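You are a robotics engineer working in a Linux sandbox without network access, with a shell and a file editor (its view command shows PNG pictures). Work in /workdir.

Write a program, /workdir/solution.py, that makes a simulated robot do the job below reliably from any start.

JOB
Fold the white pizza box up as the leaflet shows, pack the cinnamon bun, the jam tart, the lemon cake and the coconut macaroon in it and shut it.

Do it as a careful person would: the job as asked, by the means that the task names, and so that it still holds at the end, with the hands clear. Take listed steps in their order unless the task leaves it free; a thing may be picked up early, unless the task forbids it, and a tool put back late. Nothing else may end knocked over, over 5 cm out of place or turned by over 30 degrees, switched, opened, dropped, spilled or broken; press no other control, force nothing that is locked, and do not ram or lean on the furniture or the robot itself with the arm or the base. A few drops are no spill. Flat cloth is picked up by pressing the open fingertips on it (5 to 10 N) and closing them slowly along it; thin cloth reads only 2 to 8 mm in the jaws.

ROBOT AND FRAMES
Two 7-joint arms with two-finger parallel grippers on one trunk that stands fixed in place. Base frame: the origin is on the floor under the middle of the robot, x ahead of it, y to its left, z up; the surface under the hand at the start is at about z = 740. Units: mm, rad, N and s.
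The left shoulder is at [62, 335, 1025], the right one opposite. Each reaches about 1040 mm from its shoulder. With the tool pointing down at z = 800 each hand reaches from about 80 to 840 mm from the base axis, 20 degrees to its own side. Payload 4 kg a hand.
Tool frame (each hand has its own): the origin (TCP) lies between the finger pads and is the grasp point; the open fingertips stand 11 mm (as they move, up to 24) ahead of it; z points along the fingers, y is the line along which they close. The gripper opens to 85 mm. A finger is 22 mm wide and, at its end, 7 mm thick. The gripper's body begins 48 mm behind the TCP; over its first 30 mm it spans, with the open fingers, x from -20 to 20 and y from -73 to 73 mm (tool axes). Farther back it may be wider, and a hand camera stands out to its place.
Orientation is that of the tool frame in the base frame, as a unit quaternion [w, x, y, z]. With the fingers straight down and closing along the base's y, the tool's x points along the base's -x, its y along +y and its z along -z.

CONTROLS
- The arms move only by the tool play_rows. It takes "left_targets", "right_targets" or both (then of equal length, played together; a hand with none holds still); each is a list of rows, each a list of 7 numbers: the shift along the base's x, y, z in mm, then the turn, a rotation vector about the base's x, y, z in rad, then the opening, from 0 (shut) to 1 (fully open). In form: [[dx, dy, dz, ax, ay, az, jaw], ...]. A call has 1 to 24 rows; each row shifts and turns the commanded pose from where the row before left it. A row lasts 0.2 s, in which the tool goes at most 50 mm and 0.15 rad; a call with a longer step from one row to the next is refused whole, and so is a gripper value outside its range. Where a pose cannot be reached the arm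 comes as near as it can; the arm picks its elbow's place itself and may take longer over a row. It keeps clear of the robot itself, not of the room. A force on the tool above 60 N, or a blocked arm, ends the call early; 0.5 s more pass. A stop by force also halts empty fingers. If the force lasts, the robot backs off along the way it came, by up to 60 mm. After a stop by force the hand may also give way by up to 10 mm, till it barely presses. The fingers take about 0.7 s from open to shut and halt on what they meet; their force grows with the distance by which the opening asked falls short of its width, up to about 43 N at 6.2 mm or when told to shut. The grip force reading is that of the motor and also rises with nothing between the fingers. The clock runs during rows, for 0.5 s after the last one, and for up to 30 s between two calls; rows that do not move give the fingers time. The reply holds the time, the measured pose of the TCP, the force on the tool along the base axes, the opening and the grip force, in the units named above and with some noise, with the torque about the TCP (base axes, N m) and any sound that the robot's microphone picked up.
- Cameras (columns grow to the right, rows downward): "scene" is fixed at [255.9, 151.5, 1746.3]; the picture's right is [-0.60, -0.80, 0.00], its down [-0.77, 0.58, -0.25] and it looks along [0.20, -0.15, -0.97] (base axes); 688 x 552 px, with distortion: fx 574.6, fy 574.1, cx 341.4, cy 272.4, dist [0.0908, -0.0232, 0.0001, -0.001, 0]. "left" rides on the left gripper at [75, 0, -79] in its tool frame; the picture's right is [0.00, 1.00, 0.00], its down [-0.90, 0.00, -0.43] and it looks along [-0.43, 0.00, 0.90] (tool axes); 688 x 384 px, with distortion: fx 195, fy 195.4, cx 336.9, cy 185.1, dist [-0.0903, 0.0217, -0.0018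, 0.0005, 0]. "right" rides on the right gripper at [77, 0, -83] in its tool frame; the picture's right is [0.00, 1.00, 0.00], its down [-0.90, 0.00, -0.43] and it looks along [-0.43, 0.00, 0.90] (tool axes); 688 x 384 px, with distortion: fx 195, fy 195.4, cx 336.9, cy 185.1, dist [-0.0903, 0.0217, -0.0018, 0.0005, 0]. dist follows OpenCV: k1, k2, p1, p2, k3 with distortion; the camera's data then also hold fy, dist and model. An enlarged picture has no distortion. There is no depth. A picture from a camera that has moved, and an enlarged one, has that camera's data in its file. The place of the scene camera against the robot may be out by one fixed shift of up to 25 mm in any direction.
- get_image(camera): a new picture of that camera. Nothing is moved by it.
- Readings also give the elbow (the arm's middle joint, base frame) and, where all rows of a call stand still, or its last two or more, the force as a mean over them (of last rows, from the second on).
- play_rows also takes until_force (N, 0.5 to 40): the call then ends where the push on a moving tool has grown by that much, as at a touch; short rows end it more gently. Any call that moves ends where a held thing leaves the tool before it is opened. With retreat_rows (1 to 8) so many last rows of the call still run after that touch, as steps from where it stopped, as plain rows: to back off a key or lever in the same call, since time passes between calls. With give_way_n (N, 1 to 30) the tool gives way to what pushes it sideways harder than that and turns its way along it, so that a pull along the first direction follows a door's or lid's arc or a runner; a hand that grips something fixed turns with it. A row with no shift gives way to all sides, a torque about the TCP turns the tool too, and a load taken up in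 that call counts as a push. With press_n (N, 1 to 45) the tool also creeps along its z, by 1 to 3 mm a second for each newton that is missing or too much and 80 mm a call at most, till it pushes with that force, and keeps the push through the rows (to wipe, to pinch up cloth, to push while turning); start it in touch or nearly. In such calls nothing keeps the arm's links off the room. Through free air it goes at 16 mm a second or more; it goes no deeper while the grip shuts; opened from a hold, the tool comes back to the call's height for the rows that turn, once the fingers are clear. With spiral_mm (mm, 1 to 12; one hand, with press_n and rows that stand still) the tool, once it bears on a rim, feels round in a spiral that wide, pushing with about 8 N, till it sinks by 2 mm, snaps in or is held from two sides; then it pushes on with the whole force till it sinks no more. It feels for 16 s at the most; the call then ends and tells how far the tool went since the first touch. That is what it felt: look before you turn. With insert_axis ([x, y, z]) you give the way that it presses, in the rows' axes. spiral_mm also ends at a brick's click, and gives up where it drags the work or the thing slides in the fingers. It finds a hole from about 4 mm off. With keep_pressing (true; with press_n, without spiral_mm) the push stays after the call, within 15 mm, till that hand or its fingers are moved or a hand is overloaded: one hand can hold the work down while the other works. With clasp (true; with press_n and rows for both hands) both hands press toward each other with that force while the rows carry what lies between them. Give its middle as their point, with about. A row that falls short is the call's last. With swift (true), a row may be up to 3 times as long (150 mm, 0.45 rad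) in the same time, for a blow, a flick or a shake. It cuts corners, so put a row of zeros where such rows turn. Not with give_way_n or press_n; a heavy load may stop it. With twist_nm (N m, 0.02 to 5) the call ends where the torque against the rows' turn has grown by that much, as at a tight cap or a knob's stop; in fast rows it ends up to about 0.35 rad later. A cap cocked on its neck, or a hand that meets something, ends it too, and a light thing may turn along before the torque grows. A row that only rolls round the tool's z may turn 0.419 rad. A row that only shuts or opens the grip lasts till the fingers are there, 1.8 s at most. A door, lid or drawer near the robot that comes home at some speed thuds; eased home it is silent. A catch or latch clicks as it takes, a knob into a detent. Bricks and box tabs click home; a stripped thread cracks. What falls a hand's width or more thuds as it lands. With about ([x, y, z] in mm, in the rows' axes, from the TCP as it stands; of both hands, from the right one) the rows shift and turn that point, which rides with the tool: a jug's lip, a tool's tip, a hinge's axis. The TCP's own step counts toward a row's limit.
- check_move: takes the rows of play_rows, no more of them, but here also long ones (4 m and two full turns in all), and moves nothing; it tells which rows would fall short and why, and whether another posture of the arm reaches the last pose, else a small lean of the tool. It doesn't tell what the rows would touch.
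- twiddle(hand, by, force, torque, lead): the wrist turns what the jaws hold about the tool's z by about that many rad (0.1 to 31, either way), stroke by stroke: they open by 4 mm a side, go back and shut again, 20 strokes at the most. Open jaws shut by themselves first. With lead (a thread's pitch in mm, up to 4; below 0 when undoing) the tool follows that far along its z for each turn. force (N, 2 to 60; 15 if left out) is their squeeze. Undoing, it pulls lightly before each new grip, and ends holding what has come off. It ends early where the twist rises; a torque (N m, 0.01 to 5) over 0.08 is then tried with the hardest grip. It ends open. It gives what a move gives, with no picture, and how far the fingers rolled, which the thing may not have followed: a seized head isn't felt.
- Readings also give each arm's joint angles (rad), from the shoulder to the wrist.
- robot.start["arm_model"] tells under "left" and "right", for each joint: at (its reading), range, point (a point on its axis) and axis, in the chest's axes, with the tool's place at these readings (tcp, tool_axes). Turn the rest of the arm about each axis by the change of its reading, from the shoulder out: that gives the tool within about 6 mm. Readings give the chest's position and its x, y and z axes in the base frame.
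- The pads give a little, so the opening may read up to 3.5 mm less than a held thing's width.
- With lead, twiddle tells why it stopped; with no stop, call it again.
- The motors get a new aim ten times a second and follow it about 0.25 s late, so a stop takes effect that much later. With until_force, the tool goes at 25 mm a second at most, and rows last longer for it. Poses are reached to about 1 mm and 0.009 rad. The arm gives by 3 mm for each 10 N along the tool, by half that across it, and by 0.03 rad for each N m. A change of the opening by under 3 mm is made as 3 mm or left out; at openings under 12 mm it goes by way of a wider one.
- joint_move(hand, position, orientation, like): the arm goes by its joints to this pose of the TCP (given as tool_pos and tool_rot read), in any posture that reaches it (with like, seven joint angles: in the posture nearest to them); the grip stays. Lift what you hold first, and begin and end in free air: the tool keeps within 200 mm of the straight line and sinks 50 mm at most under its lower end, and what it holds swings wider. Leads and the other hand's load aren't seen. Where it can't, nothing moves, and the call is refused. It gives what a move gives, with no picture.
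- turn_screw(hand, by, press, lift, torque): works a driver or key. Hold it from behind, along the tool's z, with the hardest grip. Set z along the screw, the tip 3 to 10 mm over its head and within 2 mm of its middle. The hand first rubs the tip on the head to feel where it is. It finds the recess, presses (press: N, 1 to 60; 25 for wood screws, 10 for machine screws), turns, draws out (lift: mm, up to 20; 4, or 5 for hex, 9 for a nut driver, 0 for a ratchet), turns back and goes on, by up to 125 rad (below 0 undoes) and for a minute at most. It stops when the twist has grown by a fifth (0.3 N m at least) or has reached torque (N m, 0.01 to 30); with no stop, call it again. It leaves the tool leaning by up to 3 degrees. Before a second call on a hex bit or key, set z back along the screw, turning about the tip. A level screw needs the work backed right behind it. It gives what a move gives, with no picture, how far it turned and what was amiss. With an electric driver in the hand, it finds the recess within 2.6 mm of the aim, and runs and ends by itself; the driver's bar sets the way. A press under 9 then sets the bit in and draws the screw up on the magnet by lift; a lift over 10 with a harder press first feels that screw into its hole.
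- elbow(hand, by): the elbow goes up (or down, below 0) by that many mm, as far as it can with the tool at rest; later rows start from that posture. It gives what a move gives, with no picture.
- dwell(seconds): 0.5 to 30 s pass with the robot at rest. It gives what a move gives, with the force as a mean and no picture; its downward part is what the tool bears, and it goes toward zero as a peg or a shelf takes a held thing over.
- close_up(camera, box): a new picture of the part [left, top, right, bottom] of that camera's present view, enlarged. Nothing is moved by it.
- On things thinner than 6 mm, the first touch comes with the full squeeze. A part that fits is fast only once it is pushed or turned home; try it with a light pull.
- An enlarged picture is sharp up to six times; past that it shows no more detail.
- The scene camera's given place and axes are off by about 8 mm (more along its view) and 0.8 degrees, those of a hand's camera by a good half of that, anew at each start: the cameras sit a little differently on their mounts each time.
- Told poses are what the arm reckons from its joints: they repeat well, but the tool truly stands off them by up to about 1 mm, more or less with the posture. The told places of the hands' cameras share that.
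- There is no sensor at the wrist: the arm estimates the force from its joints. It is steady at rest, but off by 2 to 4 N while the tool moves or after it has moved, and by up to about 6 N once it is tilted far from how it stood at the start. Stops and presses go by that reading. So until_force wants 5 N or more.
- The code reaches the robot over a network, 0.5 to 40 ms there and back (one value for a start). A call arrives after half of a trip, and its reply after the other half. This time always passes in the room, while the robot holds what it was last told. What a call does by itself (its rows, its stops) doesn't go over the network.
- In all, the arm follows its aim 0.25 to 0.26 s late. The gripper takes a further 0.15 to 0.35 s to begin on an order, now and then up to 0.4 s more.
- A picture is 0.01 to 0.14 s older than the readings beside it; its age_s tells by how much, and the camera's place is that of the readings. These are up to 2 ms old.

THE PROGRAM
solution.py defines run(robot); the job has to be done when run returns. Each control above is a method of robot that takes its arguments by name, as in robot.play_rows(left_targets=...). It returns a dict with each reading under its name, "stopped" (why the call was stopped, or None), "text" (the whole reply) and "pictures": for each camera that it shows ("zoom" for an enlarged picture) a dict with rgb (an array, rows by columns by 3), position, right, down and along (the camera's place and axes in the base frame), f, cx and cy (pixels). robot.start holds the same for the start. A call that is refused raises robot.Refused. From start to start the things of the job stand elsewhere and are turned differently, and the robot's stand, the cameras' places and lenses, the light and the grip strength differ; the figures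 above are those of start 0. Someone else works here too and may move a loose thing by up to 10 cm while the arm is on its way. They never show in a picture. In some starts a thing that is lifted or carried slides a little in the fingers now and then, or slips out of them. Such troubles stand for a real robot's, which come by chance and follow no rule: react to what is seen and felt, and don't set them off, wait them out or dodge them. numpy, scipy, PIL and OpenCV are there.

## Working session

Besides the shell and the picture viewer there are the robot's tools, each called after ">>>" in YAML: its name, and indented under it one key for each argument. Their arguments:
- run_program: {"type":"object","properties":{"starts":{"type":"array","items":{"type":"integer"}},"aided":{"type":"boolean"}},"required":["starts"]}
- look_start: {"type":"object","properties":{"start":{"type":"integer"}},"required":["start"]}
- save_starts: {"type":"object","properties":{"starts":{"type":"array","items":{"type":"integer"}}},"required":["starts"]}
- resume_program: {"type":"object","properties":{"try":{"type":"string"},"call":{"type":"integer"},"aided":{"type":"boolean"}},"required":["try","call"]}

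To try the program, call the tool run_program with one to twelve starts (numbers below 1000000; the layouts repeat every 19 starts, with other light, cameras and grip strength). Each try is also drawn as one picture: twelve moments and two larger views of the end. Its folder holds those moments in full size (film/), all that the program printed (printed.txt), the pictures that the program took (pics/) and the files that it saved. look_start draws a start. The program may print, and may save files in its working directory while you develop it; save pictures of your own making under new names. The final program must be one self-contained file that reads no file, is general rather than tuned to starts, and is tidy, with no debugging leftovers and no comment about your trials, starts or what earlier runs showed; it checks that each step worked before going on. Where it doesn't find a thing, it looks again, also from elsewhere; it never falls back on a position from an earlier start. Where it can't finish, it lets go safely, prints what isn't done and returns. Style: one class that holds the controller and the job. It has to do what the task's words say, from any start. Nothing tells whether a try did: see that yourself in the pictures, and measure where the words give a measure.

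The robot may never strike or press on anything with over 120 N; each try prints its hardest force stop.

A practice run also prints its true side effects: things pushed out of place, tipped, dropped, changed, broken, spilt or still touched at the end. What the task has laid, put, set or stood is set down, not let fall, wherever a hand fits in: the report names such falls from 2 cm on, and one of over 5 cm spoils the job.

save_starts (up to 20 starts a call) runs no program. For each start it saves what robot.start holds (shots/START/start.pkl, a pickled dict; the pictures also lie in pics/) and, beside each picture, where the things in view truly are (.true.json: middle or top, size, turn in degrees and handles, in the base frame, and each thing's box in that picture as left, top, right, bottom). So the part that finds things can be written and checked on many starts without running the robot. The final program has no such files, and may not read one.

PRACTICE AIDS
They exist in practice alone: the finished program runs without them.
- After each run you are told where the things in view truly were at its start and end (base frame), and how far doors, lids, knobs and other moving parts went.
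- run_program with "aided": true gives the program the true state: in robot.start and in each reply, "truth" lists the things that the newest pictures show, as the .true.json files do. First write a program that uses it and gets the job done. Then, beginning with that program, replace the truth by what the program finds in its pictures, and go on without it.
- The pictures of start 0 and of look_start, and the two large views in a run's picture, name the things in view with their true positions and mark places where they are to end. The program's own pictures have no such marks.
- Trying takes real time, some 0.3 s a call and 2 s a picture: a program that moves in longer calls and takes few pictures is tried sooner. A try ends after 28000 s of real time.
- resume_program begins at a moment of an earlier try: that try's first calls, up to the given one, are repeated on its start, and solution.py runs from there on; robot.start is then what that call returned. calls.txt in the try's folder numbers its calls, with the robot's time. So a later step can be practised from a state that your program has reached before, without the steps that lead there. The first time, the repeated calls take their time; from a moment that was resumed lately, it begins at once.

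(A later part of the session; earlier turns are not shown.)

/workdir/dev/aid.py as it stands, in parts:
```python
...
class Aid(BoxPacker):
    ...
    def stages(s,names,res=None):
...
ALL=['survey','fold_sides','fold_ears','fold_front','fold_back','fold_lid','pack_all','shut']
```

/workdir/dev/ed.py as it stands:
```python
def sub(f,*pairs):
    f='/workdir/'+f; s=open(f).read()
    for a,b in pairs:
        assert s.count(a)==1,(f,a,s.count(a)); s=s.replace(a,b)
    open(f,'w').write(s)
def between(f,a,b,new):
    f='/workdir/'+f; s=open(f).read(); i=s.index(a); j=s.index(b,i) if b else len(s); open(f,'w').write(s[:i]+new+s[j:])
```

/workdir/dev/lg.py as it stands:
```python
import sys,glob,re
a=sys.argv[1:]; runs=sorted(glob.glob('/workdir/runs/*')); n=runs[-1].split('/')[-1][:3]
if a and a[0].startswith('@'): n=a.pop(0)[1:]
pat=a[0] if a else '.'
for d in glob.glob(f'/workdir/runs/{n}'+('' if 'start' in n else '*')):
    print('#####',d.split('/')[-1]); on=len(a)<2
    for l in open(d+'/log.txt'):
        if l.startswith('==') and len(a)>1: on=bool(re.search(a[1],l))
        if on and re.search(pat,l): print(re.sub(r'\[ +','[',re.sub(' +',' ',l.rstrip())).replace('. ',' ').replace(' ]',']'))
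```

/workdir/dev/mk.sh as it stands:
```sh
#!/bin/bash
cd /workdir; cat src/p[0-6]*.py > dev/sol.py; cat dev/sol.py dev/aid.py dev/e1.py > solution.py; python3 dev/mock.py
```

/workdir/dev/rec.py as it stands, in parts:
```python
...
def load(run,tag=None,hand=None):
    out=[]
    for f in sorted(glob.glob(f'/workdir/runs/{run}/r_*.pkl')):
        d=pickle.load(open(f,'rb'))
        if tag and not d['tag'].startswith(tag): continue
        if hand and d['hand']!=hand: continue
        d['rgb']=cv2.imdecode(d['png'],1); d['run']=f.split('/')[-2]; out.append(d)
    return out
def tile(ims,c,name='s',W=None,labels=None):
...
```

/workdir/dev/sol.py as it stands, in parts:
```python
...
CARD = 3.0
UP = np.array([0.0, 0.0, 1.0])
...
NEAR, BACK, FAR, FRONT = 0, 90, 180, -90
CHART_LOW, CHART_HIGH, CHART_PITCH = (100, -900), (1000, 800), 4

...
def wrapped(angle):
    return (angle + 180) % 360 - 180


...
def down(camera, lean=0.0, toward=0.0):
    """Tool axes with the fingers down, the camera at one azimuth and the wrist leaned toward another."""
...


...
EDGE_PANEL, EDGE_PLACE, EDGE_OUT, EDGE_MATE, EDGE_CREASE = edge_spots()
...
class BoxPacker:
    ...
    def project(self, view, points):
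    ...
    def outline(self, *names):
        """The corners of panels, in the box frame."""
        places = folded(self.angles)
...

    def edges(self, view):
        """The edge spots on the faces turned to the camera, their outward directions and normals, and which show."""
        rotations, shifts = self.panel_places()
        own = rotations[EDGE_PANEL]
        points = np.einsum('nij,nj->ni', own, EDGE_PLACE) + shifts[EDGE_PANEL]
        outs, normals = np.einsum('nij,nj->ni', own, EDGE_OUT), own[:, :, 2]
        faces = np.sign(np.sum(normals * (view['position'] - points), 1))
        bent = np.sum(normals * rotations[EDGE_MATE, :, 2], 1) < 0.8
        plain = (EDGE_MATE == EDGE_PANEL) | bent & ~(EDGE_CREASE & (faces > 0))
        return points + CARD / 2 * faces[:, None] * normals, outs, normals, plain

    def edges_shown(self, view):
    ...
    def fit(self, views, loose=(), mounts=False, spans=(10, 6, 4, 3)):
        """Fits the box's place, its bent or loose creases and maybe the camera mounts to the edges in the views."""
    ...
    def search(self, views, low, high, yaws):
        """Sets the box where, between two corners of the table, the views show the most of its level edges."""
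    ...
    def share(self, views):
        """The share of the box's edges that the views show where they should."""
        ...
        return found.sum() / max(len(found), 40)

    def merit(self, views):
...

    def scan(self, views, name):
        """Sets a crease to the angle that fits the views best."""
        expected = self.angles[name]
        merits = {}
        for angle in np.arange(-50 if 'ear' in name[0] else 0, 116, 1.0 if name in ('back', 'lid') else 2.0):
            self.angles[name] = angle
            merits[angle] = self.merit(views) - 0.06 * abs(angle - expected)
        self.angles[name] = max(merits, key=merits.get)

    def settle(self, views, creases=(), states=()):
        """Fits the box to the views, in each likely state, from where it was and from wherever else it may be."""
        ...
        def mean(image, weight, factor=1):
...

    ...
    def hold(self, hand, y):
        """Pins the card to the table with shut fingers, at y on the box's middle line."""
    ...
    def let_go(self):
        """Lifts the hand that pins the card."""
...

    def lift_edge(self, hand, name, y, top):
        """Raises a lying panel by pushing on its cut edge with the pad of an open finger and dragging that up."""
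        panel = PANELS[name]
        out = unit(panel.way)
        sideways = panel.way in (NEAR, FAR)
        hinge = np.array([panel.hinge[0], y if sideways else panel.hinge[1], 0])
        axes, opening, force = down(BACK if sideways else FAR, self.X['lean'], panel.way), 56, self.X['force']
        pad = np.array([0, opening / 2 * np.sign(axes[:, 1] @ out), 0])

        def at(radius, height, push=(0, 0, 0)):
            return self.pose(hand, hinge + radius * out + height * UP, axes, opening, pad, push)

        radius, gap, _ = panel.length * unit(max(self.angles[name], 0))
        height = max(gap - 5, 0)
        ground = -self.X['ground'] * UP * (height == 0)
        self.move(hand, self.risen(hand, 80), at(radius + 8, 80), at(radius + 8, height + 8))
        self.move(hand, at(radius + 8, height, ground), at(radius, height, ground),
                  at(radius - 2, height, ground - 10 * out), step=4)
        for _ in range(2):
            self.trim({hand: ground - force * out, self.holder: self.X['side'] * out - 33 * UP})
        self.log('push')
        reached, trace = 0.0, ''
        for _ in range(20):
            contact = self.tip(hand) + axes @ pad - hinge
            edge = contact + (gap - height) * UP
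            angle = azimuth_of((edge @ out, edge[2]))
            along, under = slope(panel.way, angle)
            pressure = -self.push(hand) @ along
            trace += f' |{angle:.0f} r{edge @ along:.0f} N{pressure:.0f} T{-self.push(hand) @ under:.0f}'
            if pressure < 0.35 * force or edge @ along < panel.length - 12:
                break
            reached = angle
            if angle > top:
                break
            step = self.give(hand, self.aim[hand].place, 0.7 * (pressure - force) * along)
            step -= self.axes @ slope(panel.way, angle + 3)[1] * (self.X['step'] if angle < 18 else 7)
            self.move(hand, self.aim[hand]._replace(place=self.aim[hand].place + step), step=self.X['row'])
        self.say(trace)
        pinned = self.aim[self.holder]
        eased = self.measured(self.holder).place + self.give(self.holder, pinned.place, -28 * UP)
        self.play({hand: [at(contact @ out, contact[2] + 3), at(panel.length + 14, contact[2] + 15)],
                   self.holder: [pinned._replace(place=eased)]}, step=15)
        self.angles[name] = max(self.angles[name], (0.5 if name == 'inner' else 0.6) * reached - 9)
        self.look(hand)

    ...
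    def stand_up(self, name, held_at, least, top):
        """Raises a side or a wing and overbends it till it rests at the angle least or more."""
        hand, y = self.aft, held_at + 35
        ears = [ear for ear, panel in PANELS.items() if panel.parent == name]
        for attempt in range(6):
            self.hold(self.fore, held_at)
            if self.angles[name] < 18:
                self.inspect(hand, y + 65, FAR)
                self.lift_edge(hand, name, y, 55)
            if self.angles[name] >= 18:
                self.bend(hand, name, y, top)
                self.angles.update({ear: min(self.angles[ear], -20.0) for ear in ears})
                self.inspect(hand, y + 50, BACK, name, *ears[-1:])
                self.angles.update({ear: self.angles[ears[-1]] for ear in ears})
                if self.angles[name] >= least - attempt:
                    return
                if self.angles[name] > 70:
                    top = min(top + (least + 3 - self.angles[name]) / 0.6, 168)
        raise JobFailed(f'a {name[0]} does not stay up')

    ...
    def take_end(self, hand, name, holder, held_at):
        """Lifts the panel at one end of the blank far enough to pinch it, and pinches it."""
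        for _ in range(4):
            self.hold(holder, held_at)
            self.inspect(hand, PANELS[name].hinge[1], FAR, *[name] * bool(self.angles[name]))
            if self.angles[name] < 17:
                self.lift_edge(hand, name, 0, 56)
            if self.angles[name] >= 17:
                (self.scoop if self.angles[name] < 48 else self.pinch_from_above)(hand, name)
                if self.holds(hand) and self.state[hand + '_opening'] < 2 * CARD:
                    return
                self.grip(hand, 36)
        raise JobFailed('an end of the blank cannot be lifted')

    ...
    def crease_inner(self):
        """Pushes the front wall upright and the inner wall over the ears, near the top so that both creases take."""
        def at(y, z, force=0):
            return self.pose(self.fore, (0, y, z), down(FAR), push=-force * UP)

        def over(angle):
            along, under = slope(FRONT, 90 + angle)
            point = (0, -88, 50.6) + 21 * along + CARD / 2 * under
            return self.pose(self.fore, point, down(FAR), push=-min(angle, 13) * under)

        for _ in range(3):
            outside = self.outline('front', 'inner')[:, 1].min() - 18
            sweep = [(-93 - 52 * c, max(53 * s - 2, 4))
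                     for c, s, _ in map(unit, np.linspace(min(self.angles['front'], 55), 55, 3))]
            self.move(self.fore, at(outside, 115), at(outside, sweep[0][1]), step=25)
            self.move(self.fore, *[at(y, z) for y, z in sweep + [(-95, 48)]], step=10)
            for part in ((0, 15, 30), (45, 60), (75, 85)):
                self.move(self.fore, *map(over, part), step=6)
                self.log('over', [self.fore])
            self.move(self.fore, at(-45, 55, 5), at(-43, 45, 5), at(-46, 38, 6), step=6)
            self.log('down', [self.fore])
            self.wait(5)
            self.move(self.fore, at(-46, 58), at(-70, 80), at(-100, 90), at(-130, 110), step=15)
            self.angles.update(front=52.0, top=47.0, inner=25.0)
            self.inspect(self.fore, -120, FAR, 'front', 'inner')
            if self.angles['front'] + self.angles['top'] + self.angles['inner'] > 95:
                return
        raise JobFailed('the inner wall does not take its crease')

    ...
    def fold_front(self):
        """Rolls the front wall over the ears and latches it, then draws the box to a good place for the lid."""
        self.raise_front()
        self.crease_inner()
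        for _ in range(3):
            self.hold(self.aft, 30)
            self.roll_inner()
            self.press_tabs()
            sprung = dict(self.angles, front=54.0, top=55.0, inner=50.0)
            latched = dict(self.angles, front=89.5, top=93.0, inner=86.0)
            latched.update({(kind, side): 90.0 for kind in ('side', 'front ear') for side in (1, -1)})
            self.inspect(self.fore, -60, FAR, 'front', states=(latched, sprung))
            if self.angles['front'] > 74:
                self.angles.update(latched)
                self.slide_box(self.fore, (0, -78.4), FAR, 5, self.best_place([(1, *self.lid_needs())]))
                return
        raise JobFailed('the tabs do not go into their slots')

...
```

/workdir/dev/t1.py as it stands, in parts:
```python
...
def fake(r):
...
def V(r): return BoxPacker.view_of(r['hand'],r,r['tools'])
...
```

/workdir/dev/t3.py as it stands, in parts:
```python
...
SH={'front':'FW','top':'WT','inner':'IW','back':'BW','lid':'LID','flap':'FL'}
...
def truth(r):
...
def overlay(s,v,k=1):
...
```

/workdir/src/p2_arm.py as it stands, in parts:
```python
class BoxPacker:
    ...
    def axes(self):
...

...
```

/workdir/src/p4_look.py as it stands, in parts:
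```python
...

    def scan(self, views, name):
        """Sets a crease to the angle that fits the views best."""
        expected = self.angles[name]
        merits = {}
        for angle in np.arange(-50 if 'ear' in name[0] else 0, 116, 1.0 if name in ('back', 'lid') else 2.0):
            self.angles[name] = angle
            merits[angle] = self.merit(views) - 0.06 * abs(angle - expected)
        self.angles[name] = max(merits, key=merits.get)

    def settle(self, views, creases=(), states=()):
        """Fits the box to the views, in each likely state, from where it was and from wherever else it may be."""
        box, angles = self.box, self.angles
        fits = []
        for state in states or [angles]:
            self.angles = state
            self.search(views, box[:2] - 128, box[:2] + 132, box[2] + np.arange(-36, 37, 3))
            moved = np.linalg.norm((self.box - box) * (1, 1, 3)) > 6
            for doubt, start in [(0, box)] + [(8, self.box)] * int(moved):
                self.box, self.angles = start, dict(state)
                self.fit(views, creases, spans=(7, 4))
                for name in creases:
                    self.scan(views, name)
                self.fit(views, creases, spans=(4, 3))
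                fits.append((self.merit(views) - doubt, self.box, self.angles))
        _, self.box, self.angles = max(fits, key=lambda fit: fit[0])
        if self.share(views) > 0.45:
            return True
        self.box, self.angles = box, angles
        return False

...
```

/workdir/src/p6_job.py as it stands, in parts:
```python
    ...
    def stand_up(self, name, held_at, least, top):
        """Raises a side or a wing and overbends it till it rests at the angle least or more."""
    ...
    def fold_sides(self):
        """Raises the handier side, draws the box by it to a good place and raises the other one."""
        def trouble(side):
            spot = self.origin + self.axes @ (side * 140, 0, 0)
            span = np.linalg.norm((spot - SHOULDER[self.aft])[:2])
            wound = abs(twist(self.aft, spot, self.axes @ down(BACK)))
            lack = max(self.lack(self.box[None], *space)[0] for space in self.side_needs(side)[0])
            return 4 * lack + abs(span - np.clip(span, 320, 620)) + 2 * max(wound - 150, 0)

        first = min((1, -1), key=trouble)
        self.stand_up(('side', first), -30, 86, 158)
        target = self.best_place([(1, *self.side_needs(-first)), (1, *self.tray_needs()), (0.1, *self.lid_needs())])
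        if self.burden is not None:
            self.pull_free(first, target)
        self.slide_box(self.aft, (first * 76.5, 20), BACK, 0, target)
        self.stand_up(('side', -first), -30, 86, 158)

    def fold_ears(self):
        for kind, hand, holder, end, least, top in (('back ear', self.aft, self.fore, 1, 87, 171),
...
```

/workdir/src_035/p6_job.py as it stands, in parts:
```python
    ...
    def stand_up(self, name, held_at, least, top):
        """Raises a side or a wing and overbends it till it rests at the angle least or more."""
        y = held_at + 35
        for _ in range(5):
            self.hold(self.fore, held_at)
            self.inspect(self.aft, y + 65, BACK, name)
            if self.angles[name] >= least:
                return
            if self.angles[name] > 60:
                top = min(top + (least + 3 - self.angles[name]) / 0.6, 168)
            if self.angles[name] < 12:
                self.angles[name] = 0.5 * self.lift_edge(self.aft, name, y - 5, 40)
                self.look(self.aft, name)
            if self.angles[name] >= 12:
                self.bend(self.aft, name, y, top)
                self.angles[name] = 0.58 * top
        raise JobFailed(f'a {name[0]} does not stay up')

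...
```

```bash
cd /workdir; python3 dev/lg.py | cut -c1-200
```

```text
##### 044_start8
VAR {}
42 push l[1.3 -30.2 7.6] P[4 -1 -25] r[91.6 7.4 4] P[-13 -3 -2] w57.6/6.4 box(-4.1,-1.3,1.5)
 |0 r43 N13 T-2 |5 r42 N12 T1 |10 r41 N12 T3 |26 r31 N-0 T-1
VAR {'force': 11.0, 'side': 3}
51 push l[6.3 -29.3 7.6] P[1 0 -25] r[95.5 5.5 3.5] P[-10 1 -3] w57.2/5.3 box(-0.4,-0.1,0.2)
 |-0 r47 N10 T-3 |2 r46 N10 T-0 |7 r46 N11 T1 |12 r46 N10 T2 |16 r46 N10 T4
VAR {'force': 11.0, 'side': 3, 'ground': 7}
61 push l[6.6 -29.6 7.5] P[0 0 -26] r[95.8 5.7 3.6] P[-11 0 -6] w57.6/6.4 box(-0.0,-0.0,0.1)
 |-0 r47 N11 T-6 |3 r47 N12 T-1 |8 r47 N8 T2 |12 r46 N9 T4 |17 r46 N10 T4
VAR {'force': 11.0, 'side': 3, 'lean': 16, 'ground': 6}
71 push l[6.7 -29.6 7.6] P[3 -2 -24] r[96.3 5.1 8.1] P[-12 1 -6] w57.6/6.3 box(-0.1,-0.0,-0.0)
 |0 r47 N12 T-6 |2 r47 N10 T0 |6 r47 N10 T0 |11 r46 N10 T1 |16 r46 N11 T4
VAR {'force': 11.0, 'side': 3, 'lean': 25, 'ground': 6}
81 push l[7.3 -29.6 7.8] P[2 0 -25] r[97.4 5.2 13.1] P[-12 0 -6] w57.6/6.3 box(-0.0,0.1,-0.0)
 |2 r46 N12 T-6 |4 r46 N11 T0 |7 r45 N11 T1 |12 r46 N9 T2 |17 r45 N11 T3
VAR {'force': 8.0, 'side': 2, 'lean': 16, 'ground': 6}
91 push l[7.5 -30 7.8] P[3 -1 -25] r[95.8 5.7 8.2] P[-8 0 -5] w57.2/5.0 box(-0.6,-0.2,0.1)
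 |1 r46 N9 T-5 |3 r46 N8 T-1 |8 r46 N8 T0 |12 r46 N8 T2 |16 r46 N9 T2
VAR {'force': 11.0, 'side': 3, 'step': 7, 'row': 7, 'ground': 6}
101 push l[6.9 -30.1 7.5] P[2 0 -25] r[94.2 6.4 3.4] P[-11 0 -8] w57.2/5.6 box(-1.5,-0.2,0.5)
 |-1 r45 N10 T-8 |3 r45 N10 T0 |11 r45 N10 T1 |28 r40 N0 T-0
VAR {}
110 push l[7.3 -30.2 7.5] P[5 -1 -23] r[94 6.5 3.1] P[-15 -1 -6] w58.0/8.3 box(-1.5,-0.2,0.5)
 |-1 r45 N15 T-6 |1 r43 N12 T-1 |7 r43 N14 T0 |11 r43 N15 T2 |17 r41 N13 T4
VAR {'force': 11.0, 'side': 3}
121 hold l[3.1 -31.2 7.6] P[-1 0 -24] box(0.0,0.0,0.0) nS2
125 push l[2.3 -31.5 7.6] P[2 -1 -27] r[94.1 5.9 3.6] P[-10 0 -3] w57.6/5.3 box(-1.3,-0.3,0.4)
 |-0 r45 N10 T-4 |3 r46 N9 T-1 |8 r44 N10 T1 |13 r44 N11 T4 |18 r44 N12 T5
VAR {'force': 11.0, 'side': 3, 'ground': 7}
135 push l[3.7 -31.5 7.6] P[2 0 -28] r[95.1 5.3 3.4] P[-11 0 -6] w58.0/6.4 box(-0.5,0.2,0.3)
 |-1 r46 N11 T-7 |0 r46 N10 T-1 |6 r45 N10 T-1 |9 r45 N10 T2 |14 r45 N9 T2 |19 r44 N10 T5
VAR {'force': 11.0, 'side': 3, 'lean': 16, 'ground': 6}
146 push l[4.4 -31.8 7.6] P[2 1 -26] r[95.3 5.3 8.2] P[-11 0 -6] w58.3/6.1 box(-0.3,-0.1,-0.0) nS4
 |1 r46 N11 T-5 |2 r45 N8 T-1 |7 r44 N12 T0 |12 r44 N11 T2 |17 r44 N10 T4
VAR {'force': 11.0, 'side': 3, 'lean': 25, 'ground': 6}
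156 push l[4.7 -31.9 7.6] P[2 0 -25] r[97 5.4 13.5] P[-10 0 -5] w57.6/5.5 box(-0.4,-0.1,0.2)
 |2 r46 N10 T-5 |4 r46 N9 T-1 |9 r45 N10 T-1 |14 r44 N11 T1 |19 r44 N9 T5
VAR {'force': 8.0, 'side': 2, 'lean': 16, 'ground': 6}
166 push l[5.1 -31.9 7.6] P[2 -1 -25] r[96 4.7 8.2] P[-8 0 -6] w57.6/4.4 box(0.0,0.0,0.0)
 |1 r46 N8 T-6 |3 r46 N8 T-2 |8 r46 N8 T2 |13 r46 N6 T2 |18 r45 N8 T2
VAR {'force': 11.0, 'side': 3, 'step': 7, 'row': 7, 'ground': 6}
176 push l[4.8 -31.9 7.6] P[3 -1 -25] r[94.3 5.2 3.5] P[-11 0 -6] w58.0/6.0 box(-1.0,-0.3,0.2) nS5
 |-1 r46 N11 T-7 |7 r45 N10 T-1 |14 r44 N7 T-0 |25 r44 N11 T3
VAR {}
185 push l[3.1 -33.5 7.7] P[6 -1 -26] r[89.2 7 4.1] P[-13 -3 -3] w58.3/7.2 box(-5.0,-1.4,1.5) nS10
 |0 r40 N13 T-3 |6 r40 N15 T0 |13 r39 N13 T1 |18 r39 N14 T2
VAR {'force': 11.0, 'side': 3}
194 push l[6.6 -32.8 7.9] P[3 -1 -27] r[93.4 6.2 3.5] P[-11 -1 -4] w58.0/5.3 box(-1.0,-0.2,0.0)
 |-1 r45 N11 T-4 |1 r44 N9 T-1 |7 r44 N9 T0 |13 r43 N10 T0 |17 r43 N12 T4
VAR {'force': 11.0, 'side': 3, 'ground': 7}
204 push l[7.9 -33 7.9] P[2 -1 -27] r[94.6 5.2 3.3] P[-11 0 -6] w58.0/5.9 box(-0.0,-0.1,0.1)
 |-1 r46 N10 T-6 |1 r46 N10 T-2 |6 r45 N10 T0 |12 r44 N10 T-0 |17 r44 N8 T0
VAR {'force': 11.0, 'side': 3, 'lean': 16, 'ground': 6}
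214 push l[8.1 -32.7 7.9] P[2 -1 -26] r[94.6 4.8 8.2] P[-10 0 -6] w57.6/4.8 box(0.0,0.0,0.0)
 |1 r45 N11 T-6 |2 r45 N10 T-1 |7 r44 N7 T1 |14 r43 N12 T1 |18 r43 N10 T2
VAR {'force': 11.0, 'side': 3, 'lean': 25, 'ground': 6}
224 push l[7.7 -33.4 7.8] P[2 0 -26] r[93.1 5.3 13.4] P[-10 0 -5] w58.0/6.0 box(-1.0,-0.7,0.5)
 |2 r42 N10 T-5 |6 r41 N10 T-1 |11 r41 N13 T1 |16 r41 N10 T2
VAR {'force': 8.0, 'side': 2, 'lean': 16, 'ground': 6}
233 push l[7.9 -33.5 7.7] P[2 -1 -26] r[94.4 5.1 8.3] P[-7 -1 -6] w57.2/3.3 box(-0.3,-0.2,0.1)
 |1 r45 N8 T-6 |1 r45 N7 T-1 |7 r44 N8 T-2 |12 r44 N4 T1 |17 r43 N7 T0
VAR {'force': 11.0, 'side': 3, 'step': 7, 'row': 7, 'ground': 6}
243 push l[7.3 -33.7 7.8] P[3 -1 -26] r[92.5 5.4 3.4] P[-12 0 -6] w58.0/6.5 box(-1.9,-0.7,0.3)
 |-1 r44 N12 T-6 |6 r43 N9 T0 |15 r42 N8 T0
```

```bash
cd /workdir && nproc && python3 - <<'E'
import sys; sys.path.insert(0,'dev')
from ed import *
sub('src/p5_fold.py',
("def lift_edge(self, hand, name, y, top):","def lift_edge(self, hand, name, y, force):"),
("axes, opening, force = down(BACK if sideways else FAR, self.X['lean'], panel.way), 56, self.X['force']","axes, opening = down(BACK if sideways else FAR, 12, panel.way), 56"),
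("ground = -self.X['ground'] * UP","ground = -6 * UP"),
("(self.X['step'] if angle < 18 else 7)","(4 if angle < 22 else 7)"),
("self.X['side'] * out - 33 * UP","force / 4 * out - 32 * UP"),
("step=self.X['row'])","step=3)"),("if angle > top:\n                break","if angle > 55:\n                break"),
("ground - 10 * out), step=4)","ground - 8 * out), step=4)"),
)
sub('src/p0_head.py',("CHART_LOW, CHART_HIGH,","EDGE_PUSHES = (11.5, 14, 10, 12, 16, 9, 13)\nCHART_LOW, CHART_HIGH,"))
sub('src/p6_job.py',("        for attempt in range(6):\n            self.hold(self.fore, held_at)","        for force in EDGE_PUSHES:\n            self.hold(self.fore, held_at)"),
("self.lift_edge(hand, name, y, 55)","self.lift_edge(hand, name, y, force)"),
("""                if self.angles[name] >= least - attempt:
                    return
                if self.angles[name] > 70:
                    top = min(top + (least + 3 - self.angles[name]) / 0.6, 168)
""","""                if self.angles[name] >= least:
                    return
                if self.angles[name] > 70:
                    top, least = min(top + (least + 3 - self.angles[name]) / 0.6, 168), least - 2
"""),
("""        for _ in range(4):
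            self.hold(holder, held_at)""","""        for force in EDGE_PUSHES:
            self.hold(holder, held_at)"""),("self.lift_edge(hand, name, 0, 56)","self.lift_edge(hand, name, 0, force)"),
("""            outside = self.outline('front', 'inner')""","""            self.hold(self.aft, 30)
            outside = self.outline('front', 'inner')"""))
E
cat > dev/t12.py <<'E'
# regression of settle: t12.py runglob [who-regex] ; env V=variant code
from t3 import *
import os,re,multiprocessing as mp
def one(f):
    d=os.path.dirname(f); ns,cr,states=pickle.load(open(f,'rb')); R=[]
    for n in ns:
        r=pickle.load(open(glob.glob(f'{d}/r_{n:03d}_*.pkl')[0],'rb')); r['rgb']=cv2.imdecode(r['png'],1); R.append(r)
    r=R[-1]; s=fake(r); S=r['self']; s.mount=S['mount']; s.box=S['box'].copy(); s.angles=dict(S['angles'])
    return s,R,[V(x) for x in R],cr,states
def job(f):
    ns,cr,states=pickle.load(open(f,'rb'))
    if not re.search(PAT,' '.join(SH[k] for k in cr) or '-'): return
    s,R,W,cr,states=one(f); r=R[-1]
    if 'tbox' not in r: return
    L=dict(s=s,cr=cr,states=states); exec(os.environ.get('V',''),globals(),L); cr=L['cr']; states=L['states']
    t=time.process_time(); ok=s.settle(W,cr,states); t=time.process_time()-t; e=s.box-r['tbox']; A={k:r['tang'][k] for k in r['fresh']}
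    if 'top' in A and 'inner' in A: A['inner']+=A['top']-s.angles['top']
    er={SH[k]:(round(s.angles[k]),round(s.angles[k]-A[k])) for k in cr if k in A}
    return f[14:-4],ok,round(s.share(W),2),round(np.linalg.norm(e[:2]),1),round(wrapped(e[2]),1),er,t
PAT=sys.argv[2] if len(sys.argv)>2 else '.'
if __name__=='__main__':
    cv2.setNumThreads(1)
    O=[o for o in mp.Pool(os.cpu_count()).map(job,sorted(glob.glob(f'/workdir/runs/{sys.argv[1]}/q_*.pkl')),1) if o]
    for o in O:
        if not o[1] or o[3]>3.5 or abs(o[4])>1.5 or any(abs(v[1])>5 for v in o[5].values()): print(*o[:6])
    print(len(O),'mean pos',np.mean([o[3] for o in O]).round(2),'median ang',np.median([abs(v[1]) for o in O for v in o[5].values()] or [0]),'t',np.mean([o[6] for o in O]).round(1))
E
cat src/p[0-6]*.py > dev/sol.py; cd dev; export OMP_NUM_THREADS=1 OPENBLAS_NUM_THREADS=1; time python3 t12.py '042*' '^[nf]S|FL|W$'
```

```text
2
042_start1/q_122 True 0.82 0.3 -0.0 {'nS': (109, 15), 'nBE': (-38, 1)}
042_start1/q_487 True 0.79 6.0 -0.2 {'LID': (86, -7)}
042_start12/q_071 True 0.82 2.4 -0.2 {'nS': (109, 15), 'nBE': (-39, 0)}
042_start12/q_338 True 0.81 1.2 -0.2 {'FL': (88, 27)}
042_start14/q_284 True 0.73 1.3 -0.4 {'FL': (91, 29)}
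042_start15/q_306 True 0.68 1.8 -0.3 {'FL': (90, 28)}
042_start18/q_206 False 0.26 38.7 0.0 {'FW': (52, 0), 'IW': (25, 26)}
042_start3/q_071 True 0.65 1.0 0.1 {'nS': (109, 16), 'nBE': (-37, 1)}
042_start8/q_110 True 0.8 0.7 0.1 {'nS': (101, -34), 'nBE': (-5, 5)}
042_start8/q_308 False 0.03 39.6 -0.9 {'FW': (51, -18)}
042_start8/q_341 True 0.59 0.7 0.1 {'FW': (3, -10)}
97 mean pos 1.9 median ang 1.0 t 1.7
real	1m28.276s
user	2m47.617s
sys	0m4.362s
```

```bash
cd /workdir/dev; python3 - <<'E'
from t12 import *
ims=[]
for f,name in(('042_start1/q_122',('side',1)),('042_start14/q_284','flap'),('042_start1/q_487','lid')):
    s,R,W,cr,st=one(f'/workdir/runs/{f}.pkl'); s.settle(W,cr,st); v=W[-1] if name!='lid' else W[0]
    def crop(): 
        p=s.project(v,s.origin+s.axes@s.outline(name).mean(0)); im=overlay(s,v,3); x,y=(3*p).astype(int); x=np.clip(x,320,2064-320); y=np.clip(y,220,1152-220); return im[y-220:y+220,x-320:x+320]
    ims.append(crop()); t=truth(R[-1]); s.angles=t.angles; s.box=t.box; s.fit(W,cr,spans=(4,3)); ims.append(crop()); a0=s.angles[name]; o=[]
    for a in range(50,116,3): s.angles[name]=a; o.append(f'{a}:{s.merit(W):.0f}')
    print(f,round(a0),*o)
tile(ims[0::2]+ims[1::2],3)
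E
```

```text
042_start1/q_122 93 50:87 53:86 56:83 59:85 62:89 65:87 68:91 71:97 74:100 77:99 80:103 83:110 86:112 89:124 92:170 95:168 98:117 101:112 104:109 107:133 110:142 113:107
042_start14/q_284 61 50:55 53:54 56:52 59:73 62:74 65:53 68:52 71:52 74:52 77:54 80:54 83:55 86:60 89:82 92:50 95:53 98:52 101:50 104:49 107:49 110:49 113:49
042_start1/q_487 92 50:-35 53:-36 56:-40 59:-30 62:-34 65:-36 68:-36 71:-34 74:-28 77:-29 80:-24 83:-15 86:-2 89:-2 92:-20 95:-30 98:-26 101:-27 104:-23 107:-21 110:-15 113:-4
```

View /workdir/pics/s.png

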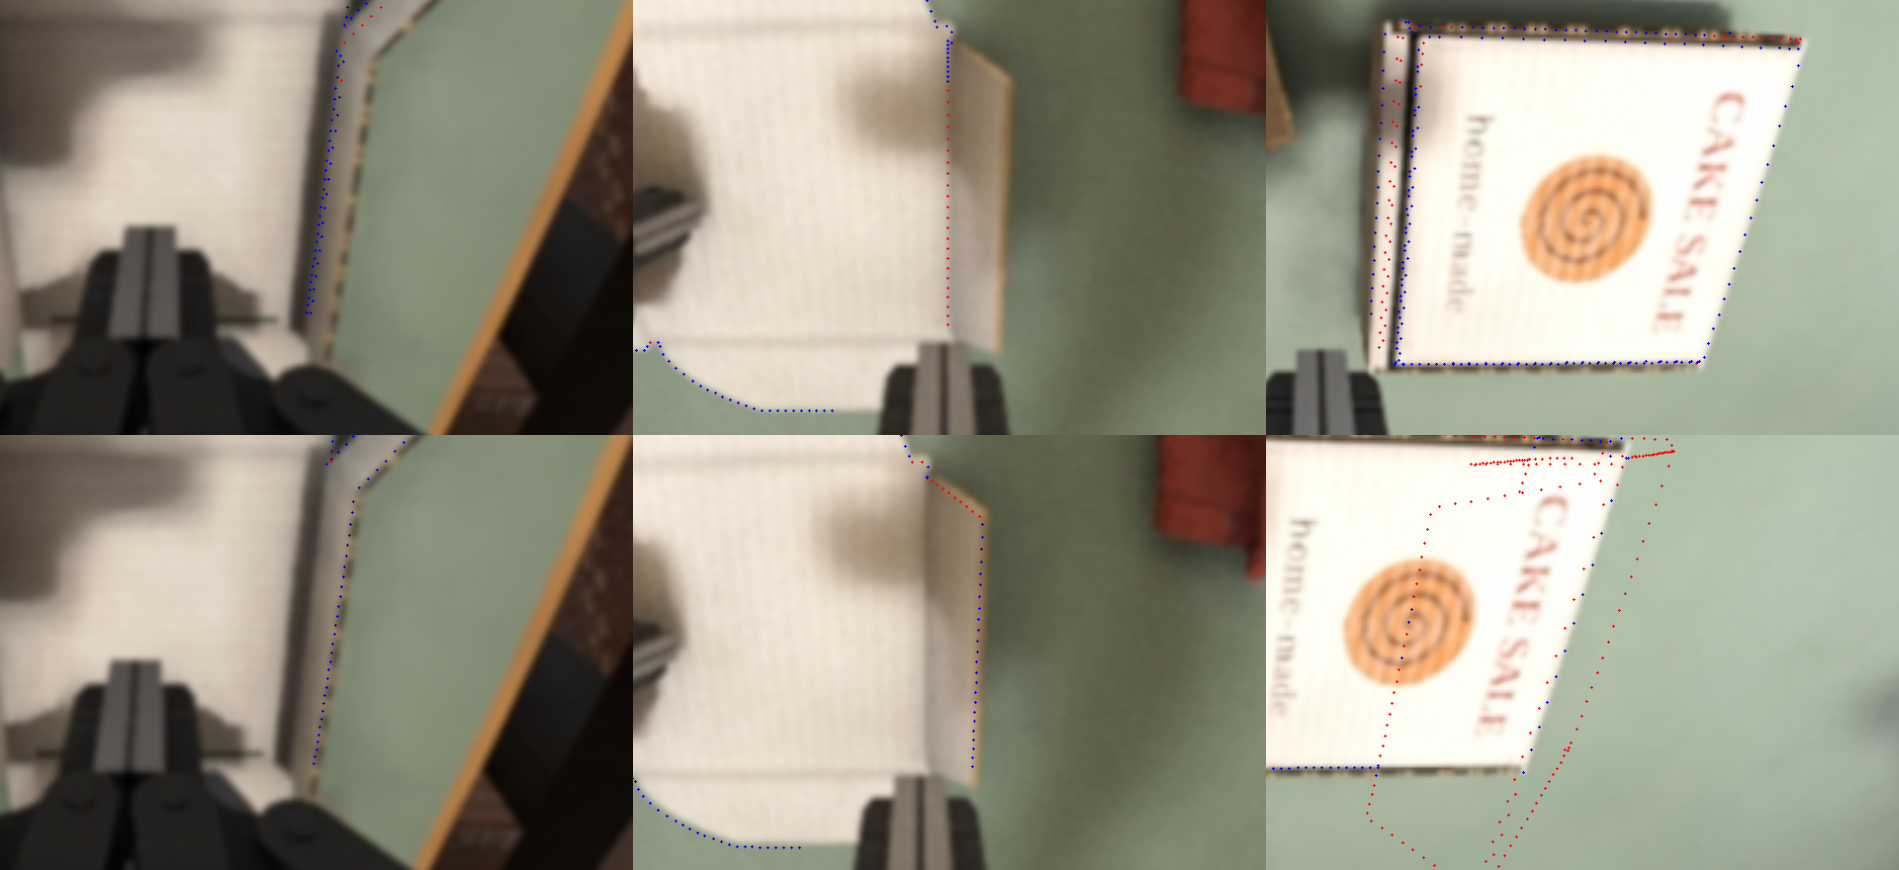

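```bash
cd /workdir && python3 - <<'E'
import sys; sys.path.insert(0,'dev')
from ed import *
sub('src/p3_eye.py',("""        faces = np.sign(np.sum(normals * (view['position'] - points), 1))
        bent = np.sum(normals * rotations[EDGE_MATE, :, 2], 1) < 0.8
        plain = (EDGE_MATE == EDGE_PANEL) | bent & ~(EDGE_CREASE & (faces > 0))
        return points + CARD / 2 * faces[:, None] * normals, outs, normals, plain
""","""        sight = (view['position'] - points) / np.linalg.norm(view['position'] - points, axis=1, keepdims=True)
        facing = np.sum(normals * sight, 1)
        bent = np.sum(normals * rotations[EDGE_MATE, :, 2], 1) < 0.8
        plain = (EDGE_MATE == EDGE_PANEL) | bent & ~(EDGE_CREASE & (facing > -0.1))
        plain &= abs(np.sum(np.cross(normals, outs) * sight, 1)) < 0.95
        return points + CARD / 2 * np.sign(facing)[:, None] * normals, outs, normals, plain
"""))
sub('src/p4_look.py',("0.06 * abs(angle - expected)","np.sqrt(2 * abs(angle - expected) + 8)"))
sub('src/p6_job.py',("BACK, name, *ears[-1:])","BACK, name, *ears[-1:], name)"))
E
cat src/p[0-6]*.py > dev/sol.py; cd dev; export OMP_NUM_THREADS=1 OPENBLAS_NUM_THREADS=1; time V="cr=cr+cr[:1] if cr and cr[0][0] in('side','wing') else cr" python3 t12.py '042*' '[A-Z]'
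```

```text
042_start1/q_236 True 0.85 0.8 0.0 {'FW': (81, -9)}
042_start14/q_284 True 0.73 1.3 -0.4 {'FL': (91, 29)}
042_start15/q_306 True 0.71 1.8 -0.3 {'FL': (90, 28)}
042_start15/q_332 True 0.5 2.7 -0.9 {'nW': (113, 16)}
042_start18/q_206 False 0.23 38.7 0.0 {'FW': (52, 0), 'IW': (25, 26)}
042_start8/q_110 True 0.8 0.9 0.1 {'nS': (101, -34), 'nBE': (-10, 0)}
042_start8/q_163 True 0.85 0.9 0.1 {'nBE': (-1, 8), 'nS': (83, 0)}
042_start8/q_308 False 0.03 39.6 -0.9 {'FW': (51, -18)}
042_start8/q_341 True 0.59 0.7 0.1 {'FW': (3, -10)}
168 mean pos 1.4 median ang 0.0 t 1.7
real	2m30.158s
user	4m49.888s
sys	0m5.353s
```

```bash
cd /workdir && python3 - <<'E'
import sys; sys.path.insert(0,'dev')
from ed import *
sub('src/p4_look.py',("""        for angle in np.arange(-50 if 'ear' in name[0] else 0, 116, 1.0 if name in ('back', 'lid') else 2.0):
""","""        pitch = 1.0 if name in ('back', 'lid') else 2.0
        for angle in np.arange(-50 if 'ear' in name[0] else 0, max(expected, 55) + 14, pitch):
"""))
sub('src/p3_eye.py',("(facing > -0.1)","(facing > 0)"))
E
cat src/p[0-6]*.py > dev/sol.py; cd dev; export OMP_NUM_THREADS=1 OPENBLAS_NUM_THREADS=1; time V="cr=cr+cr[:1] if cr and cr[0][0] in('side','wing') else cr" python3 t12.py '042*' '[A-Z]'
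```

```text
042_start1/q_487 True 0.79 6.0 -0.2 {'LID': (86, -7)}
042_start15/q_332 True 0.52 2.6 -0.9 {'nW': (113, 17)}
042_start18/q_206 False 0.27 38.7 0.0 {'FW': (52, 0), 'IW': (25, 26)}
042_start8/q_110 True 0.8 0.9 0.1 {'nS': (101, -34), 'nBE': (-10, 0)}
042_start8/q_163 True 0.85 0.9 0.1 {'nBE': (-1, 8), 'nS': (83, 0)}
042_start8/q_308 False 0.03 39.6 -0.9 {'FW': (51, -18)}
042_start8/q_341 True 0.59 0.7 0.1 {'FW': (3, -10)}
168 mean pos 1.42 median ang 0.0 t 1.3
real	1m56.647s
user	3m43.532s
sys	0m6.345s
```

```bash
cd /workdir/dev; cat > t13.py <<'E'
from t12 import *
ims=[]
for f in sys.argv[1:]:
    s,R,W,cr,st=one(f'/workdir/runs/{f}.pkl'); print(f,{SH[k]:round(s.angles[k]) for k in cr},end=' -> '); s.settle(W,cr,st); print({SH[k]:round(s.angles[k]) for k in cr},{SH[k]:R[-1]['tang'].get(k) for k in cr},s.box-R[-1]['tbox'],s.share(W))
    ims+=[overlay(s,v,2) for v in W]
tile(ims,2)
E
python3 t13.py 042_start15/q_332 042_start8/q_110
```

```text
042_start15/q_332 {'nW': 90} -> {'nW': 101} {'nW': 96.2} [ 1.37 -2.35 -0.82] 0.5241681662925786
042_start8/q_110 {'nS': 90, 'nBE': -20} -> {'nS': 101, 'nBE': -10} {'nS': 135.3, 'nBE': -9.6} [ 0.15 -0.88  0.11] 0.7955862165050622
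```

View /workdir/pics/s.png

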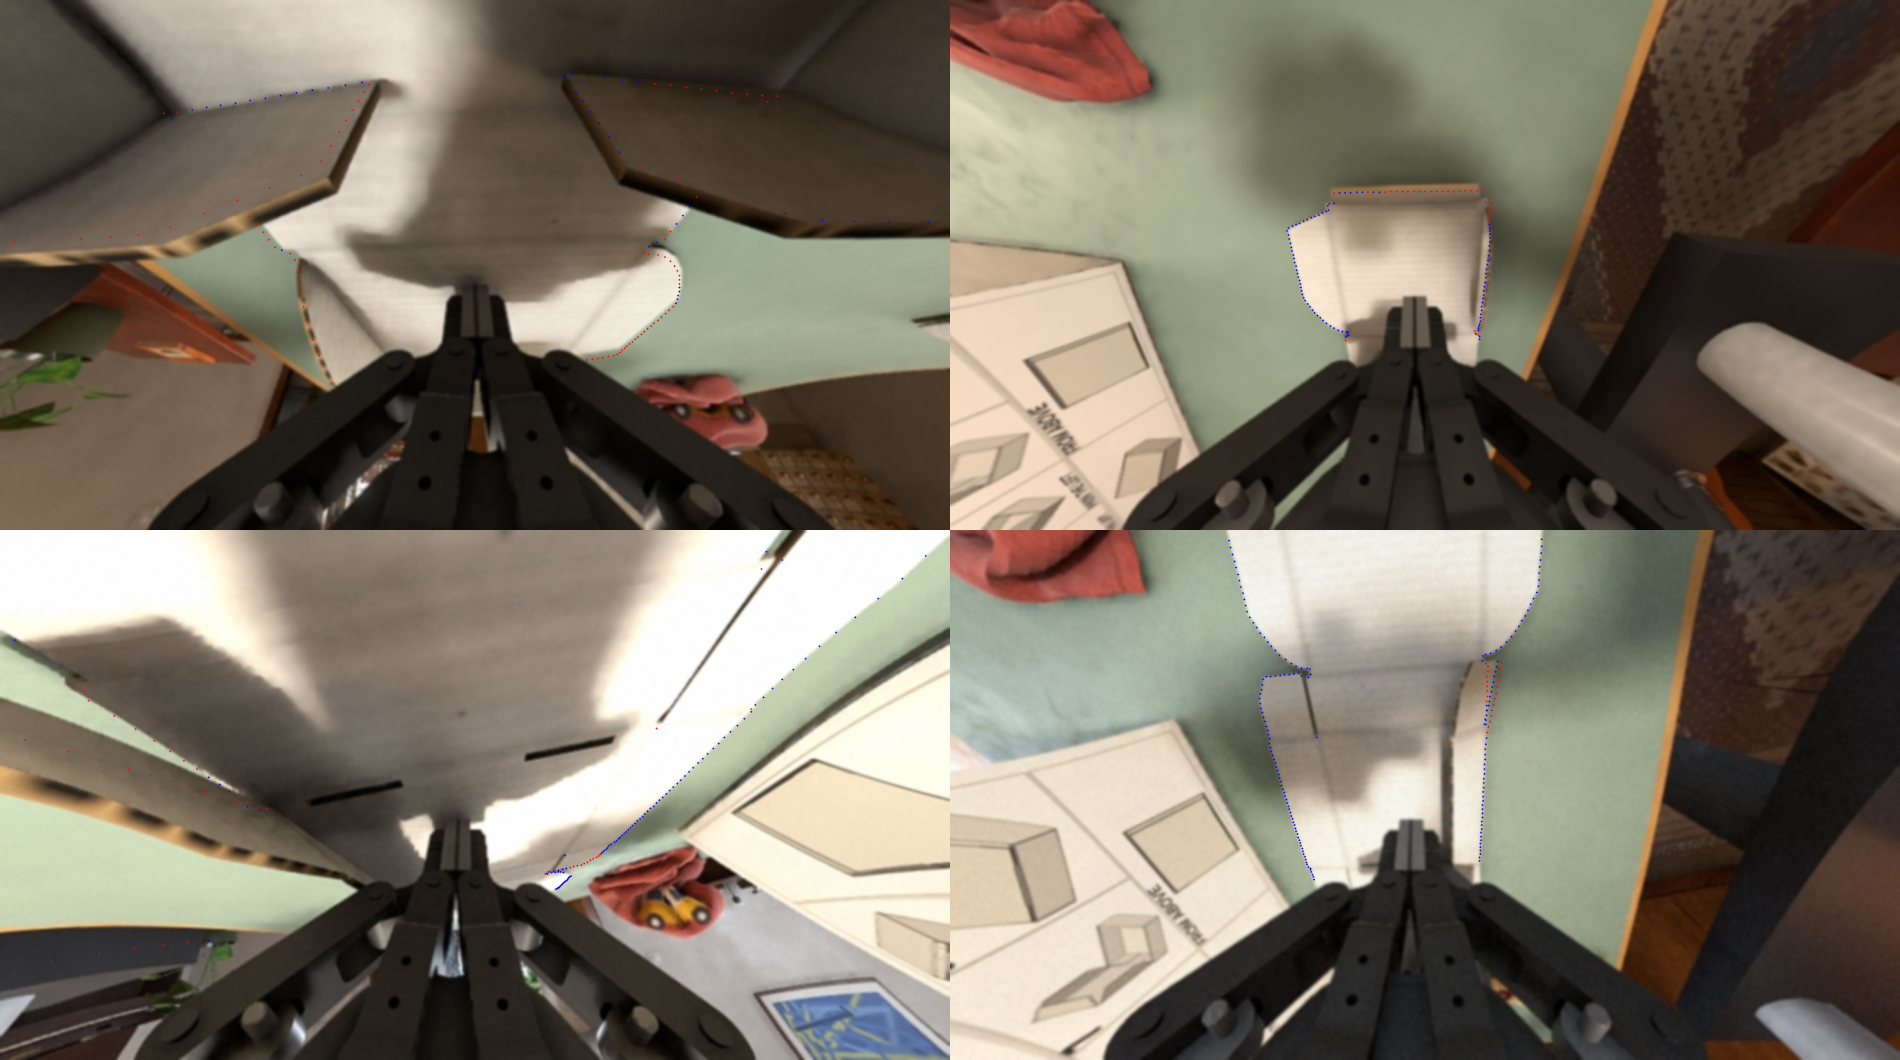

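```bash
cd /workdir && python3 - <<'E'
import sys; sys.path.insert(0,'dev')
from ed import *
sub('src/p4_look.py',("def scan(self, views, name):","def scan(self, views, name, expected):"),("        expected = self.angles[name]\n",""),("self.scan(views, name)","self.scan(views, name, state[name])"))
sub('src/p6_job.py',("        self.stand_up(('side', -first), -30, 86, 158)\n","        self.stand_up(('side', -first), -30, 86, 158)\n        self.let_go()\n"))
E
cat > dev/e1.py <<'E'
def run(robot):
    Aid(robot).stages(ALL)
E
bash dev/mk.sh 2>&1 | tail -3
```

```text
real 21 sim 677.2000000000005 476 127
```

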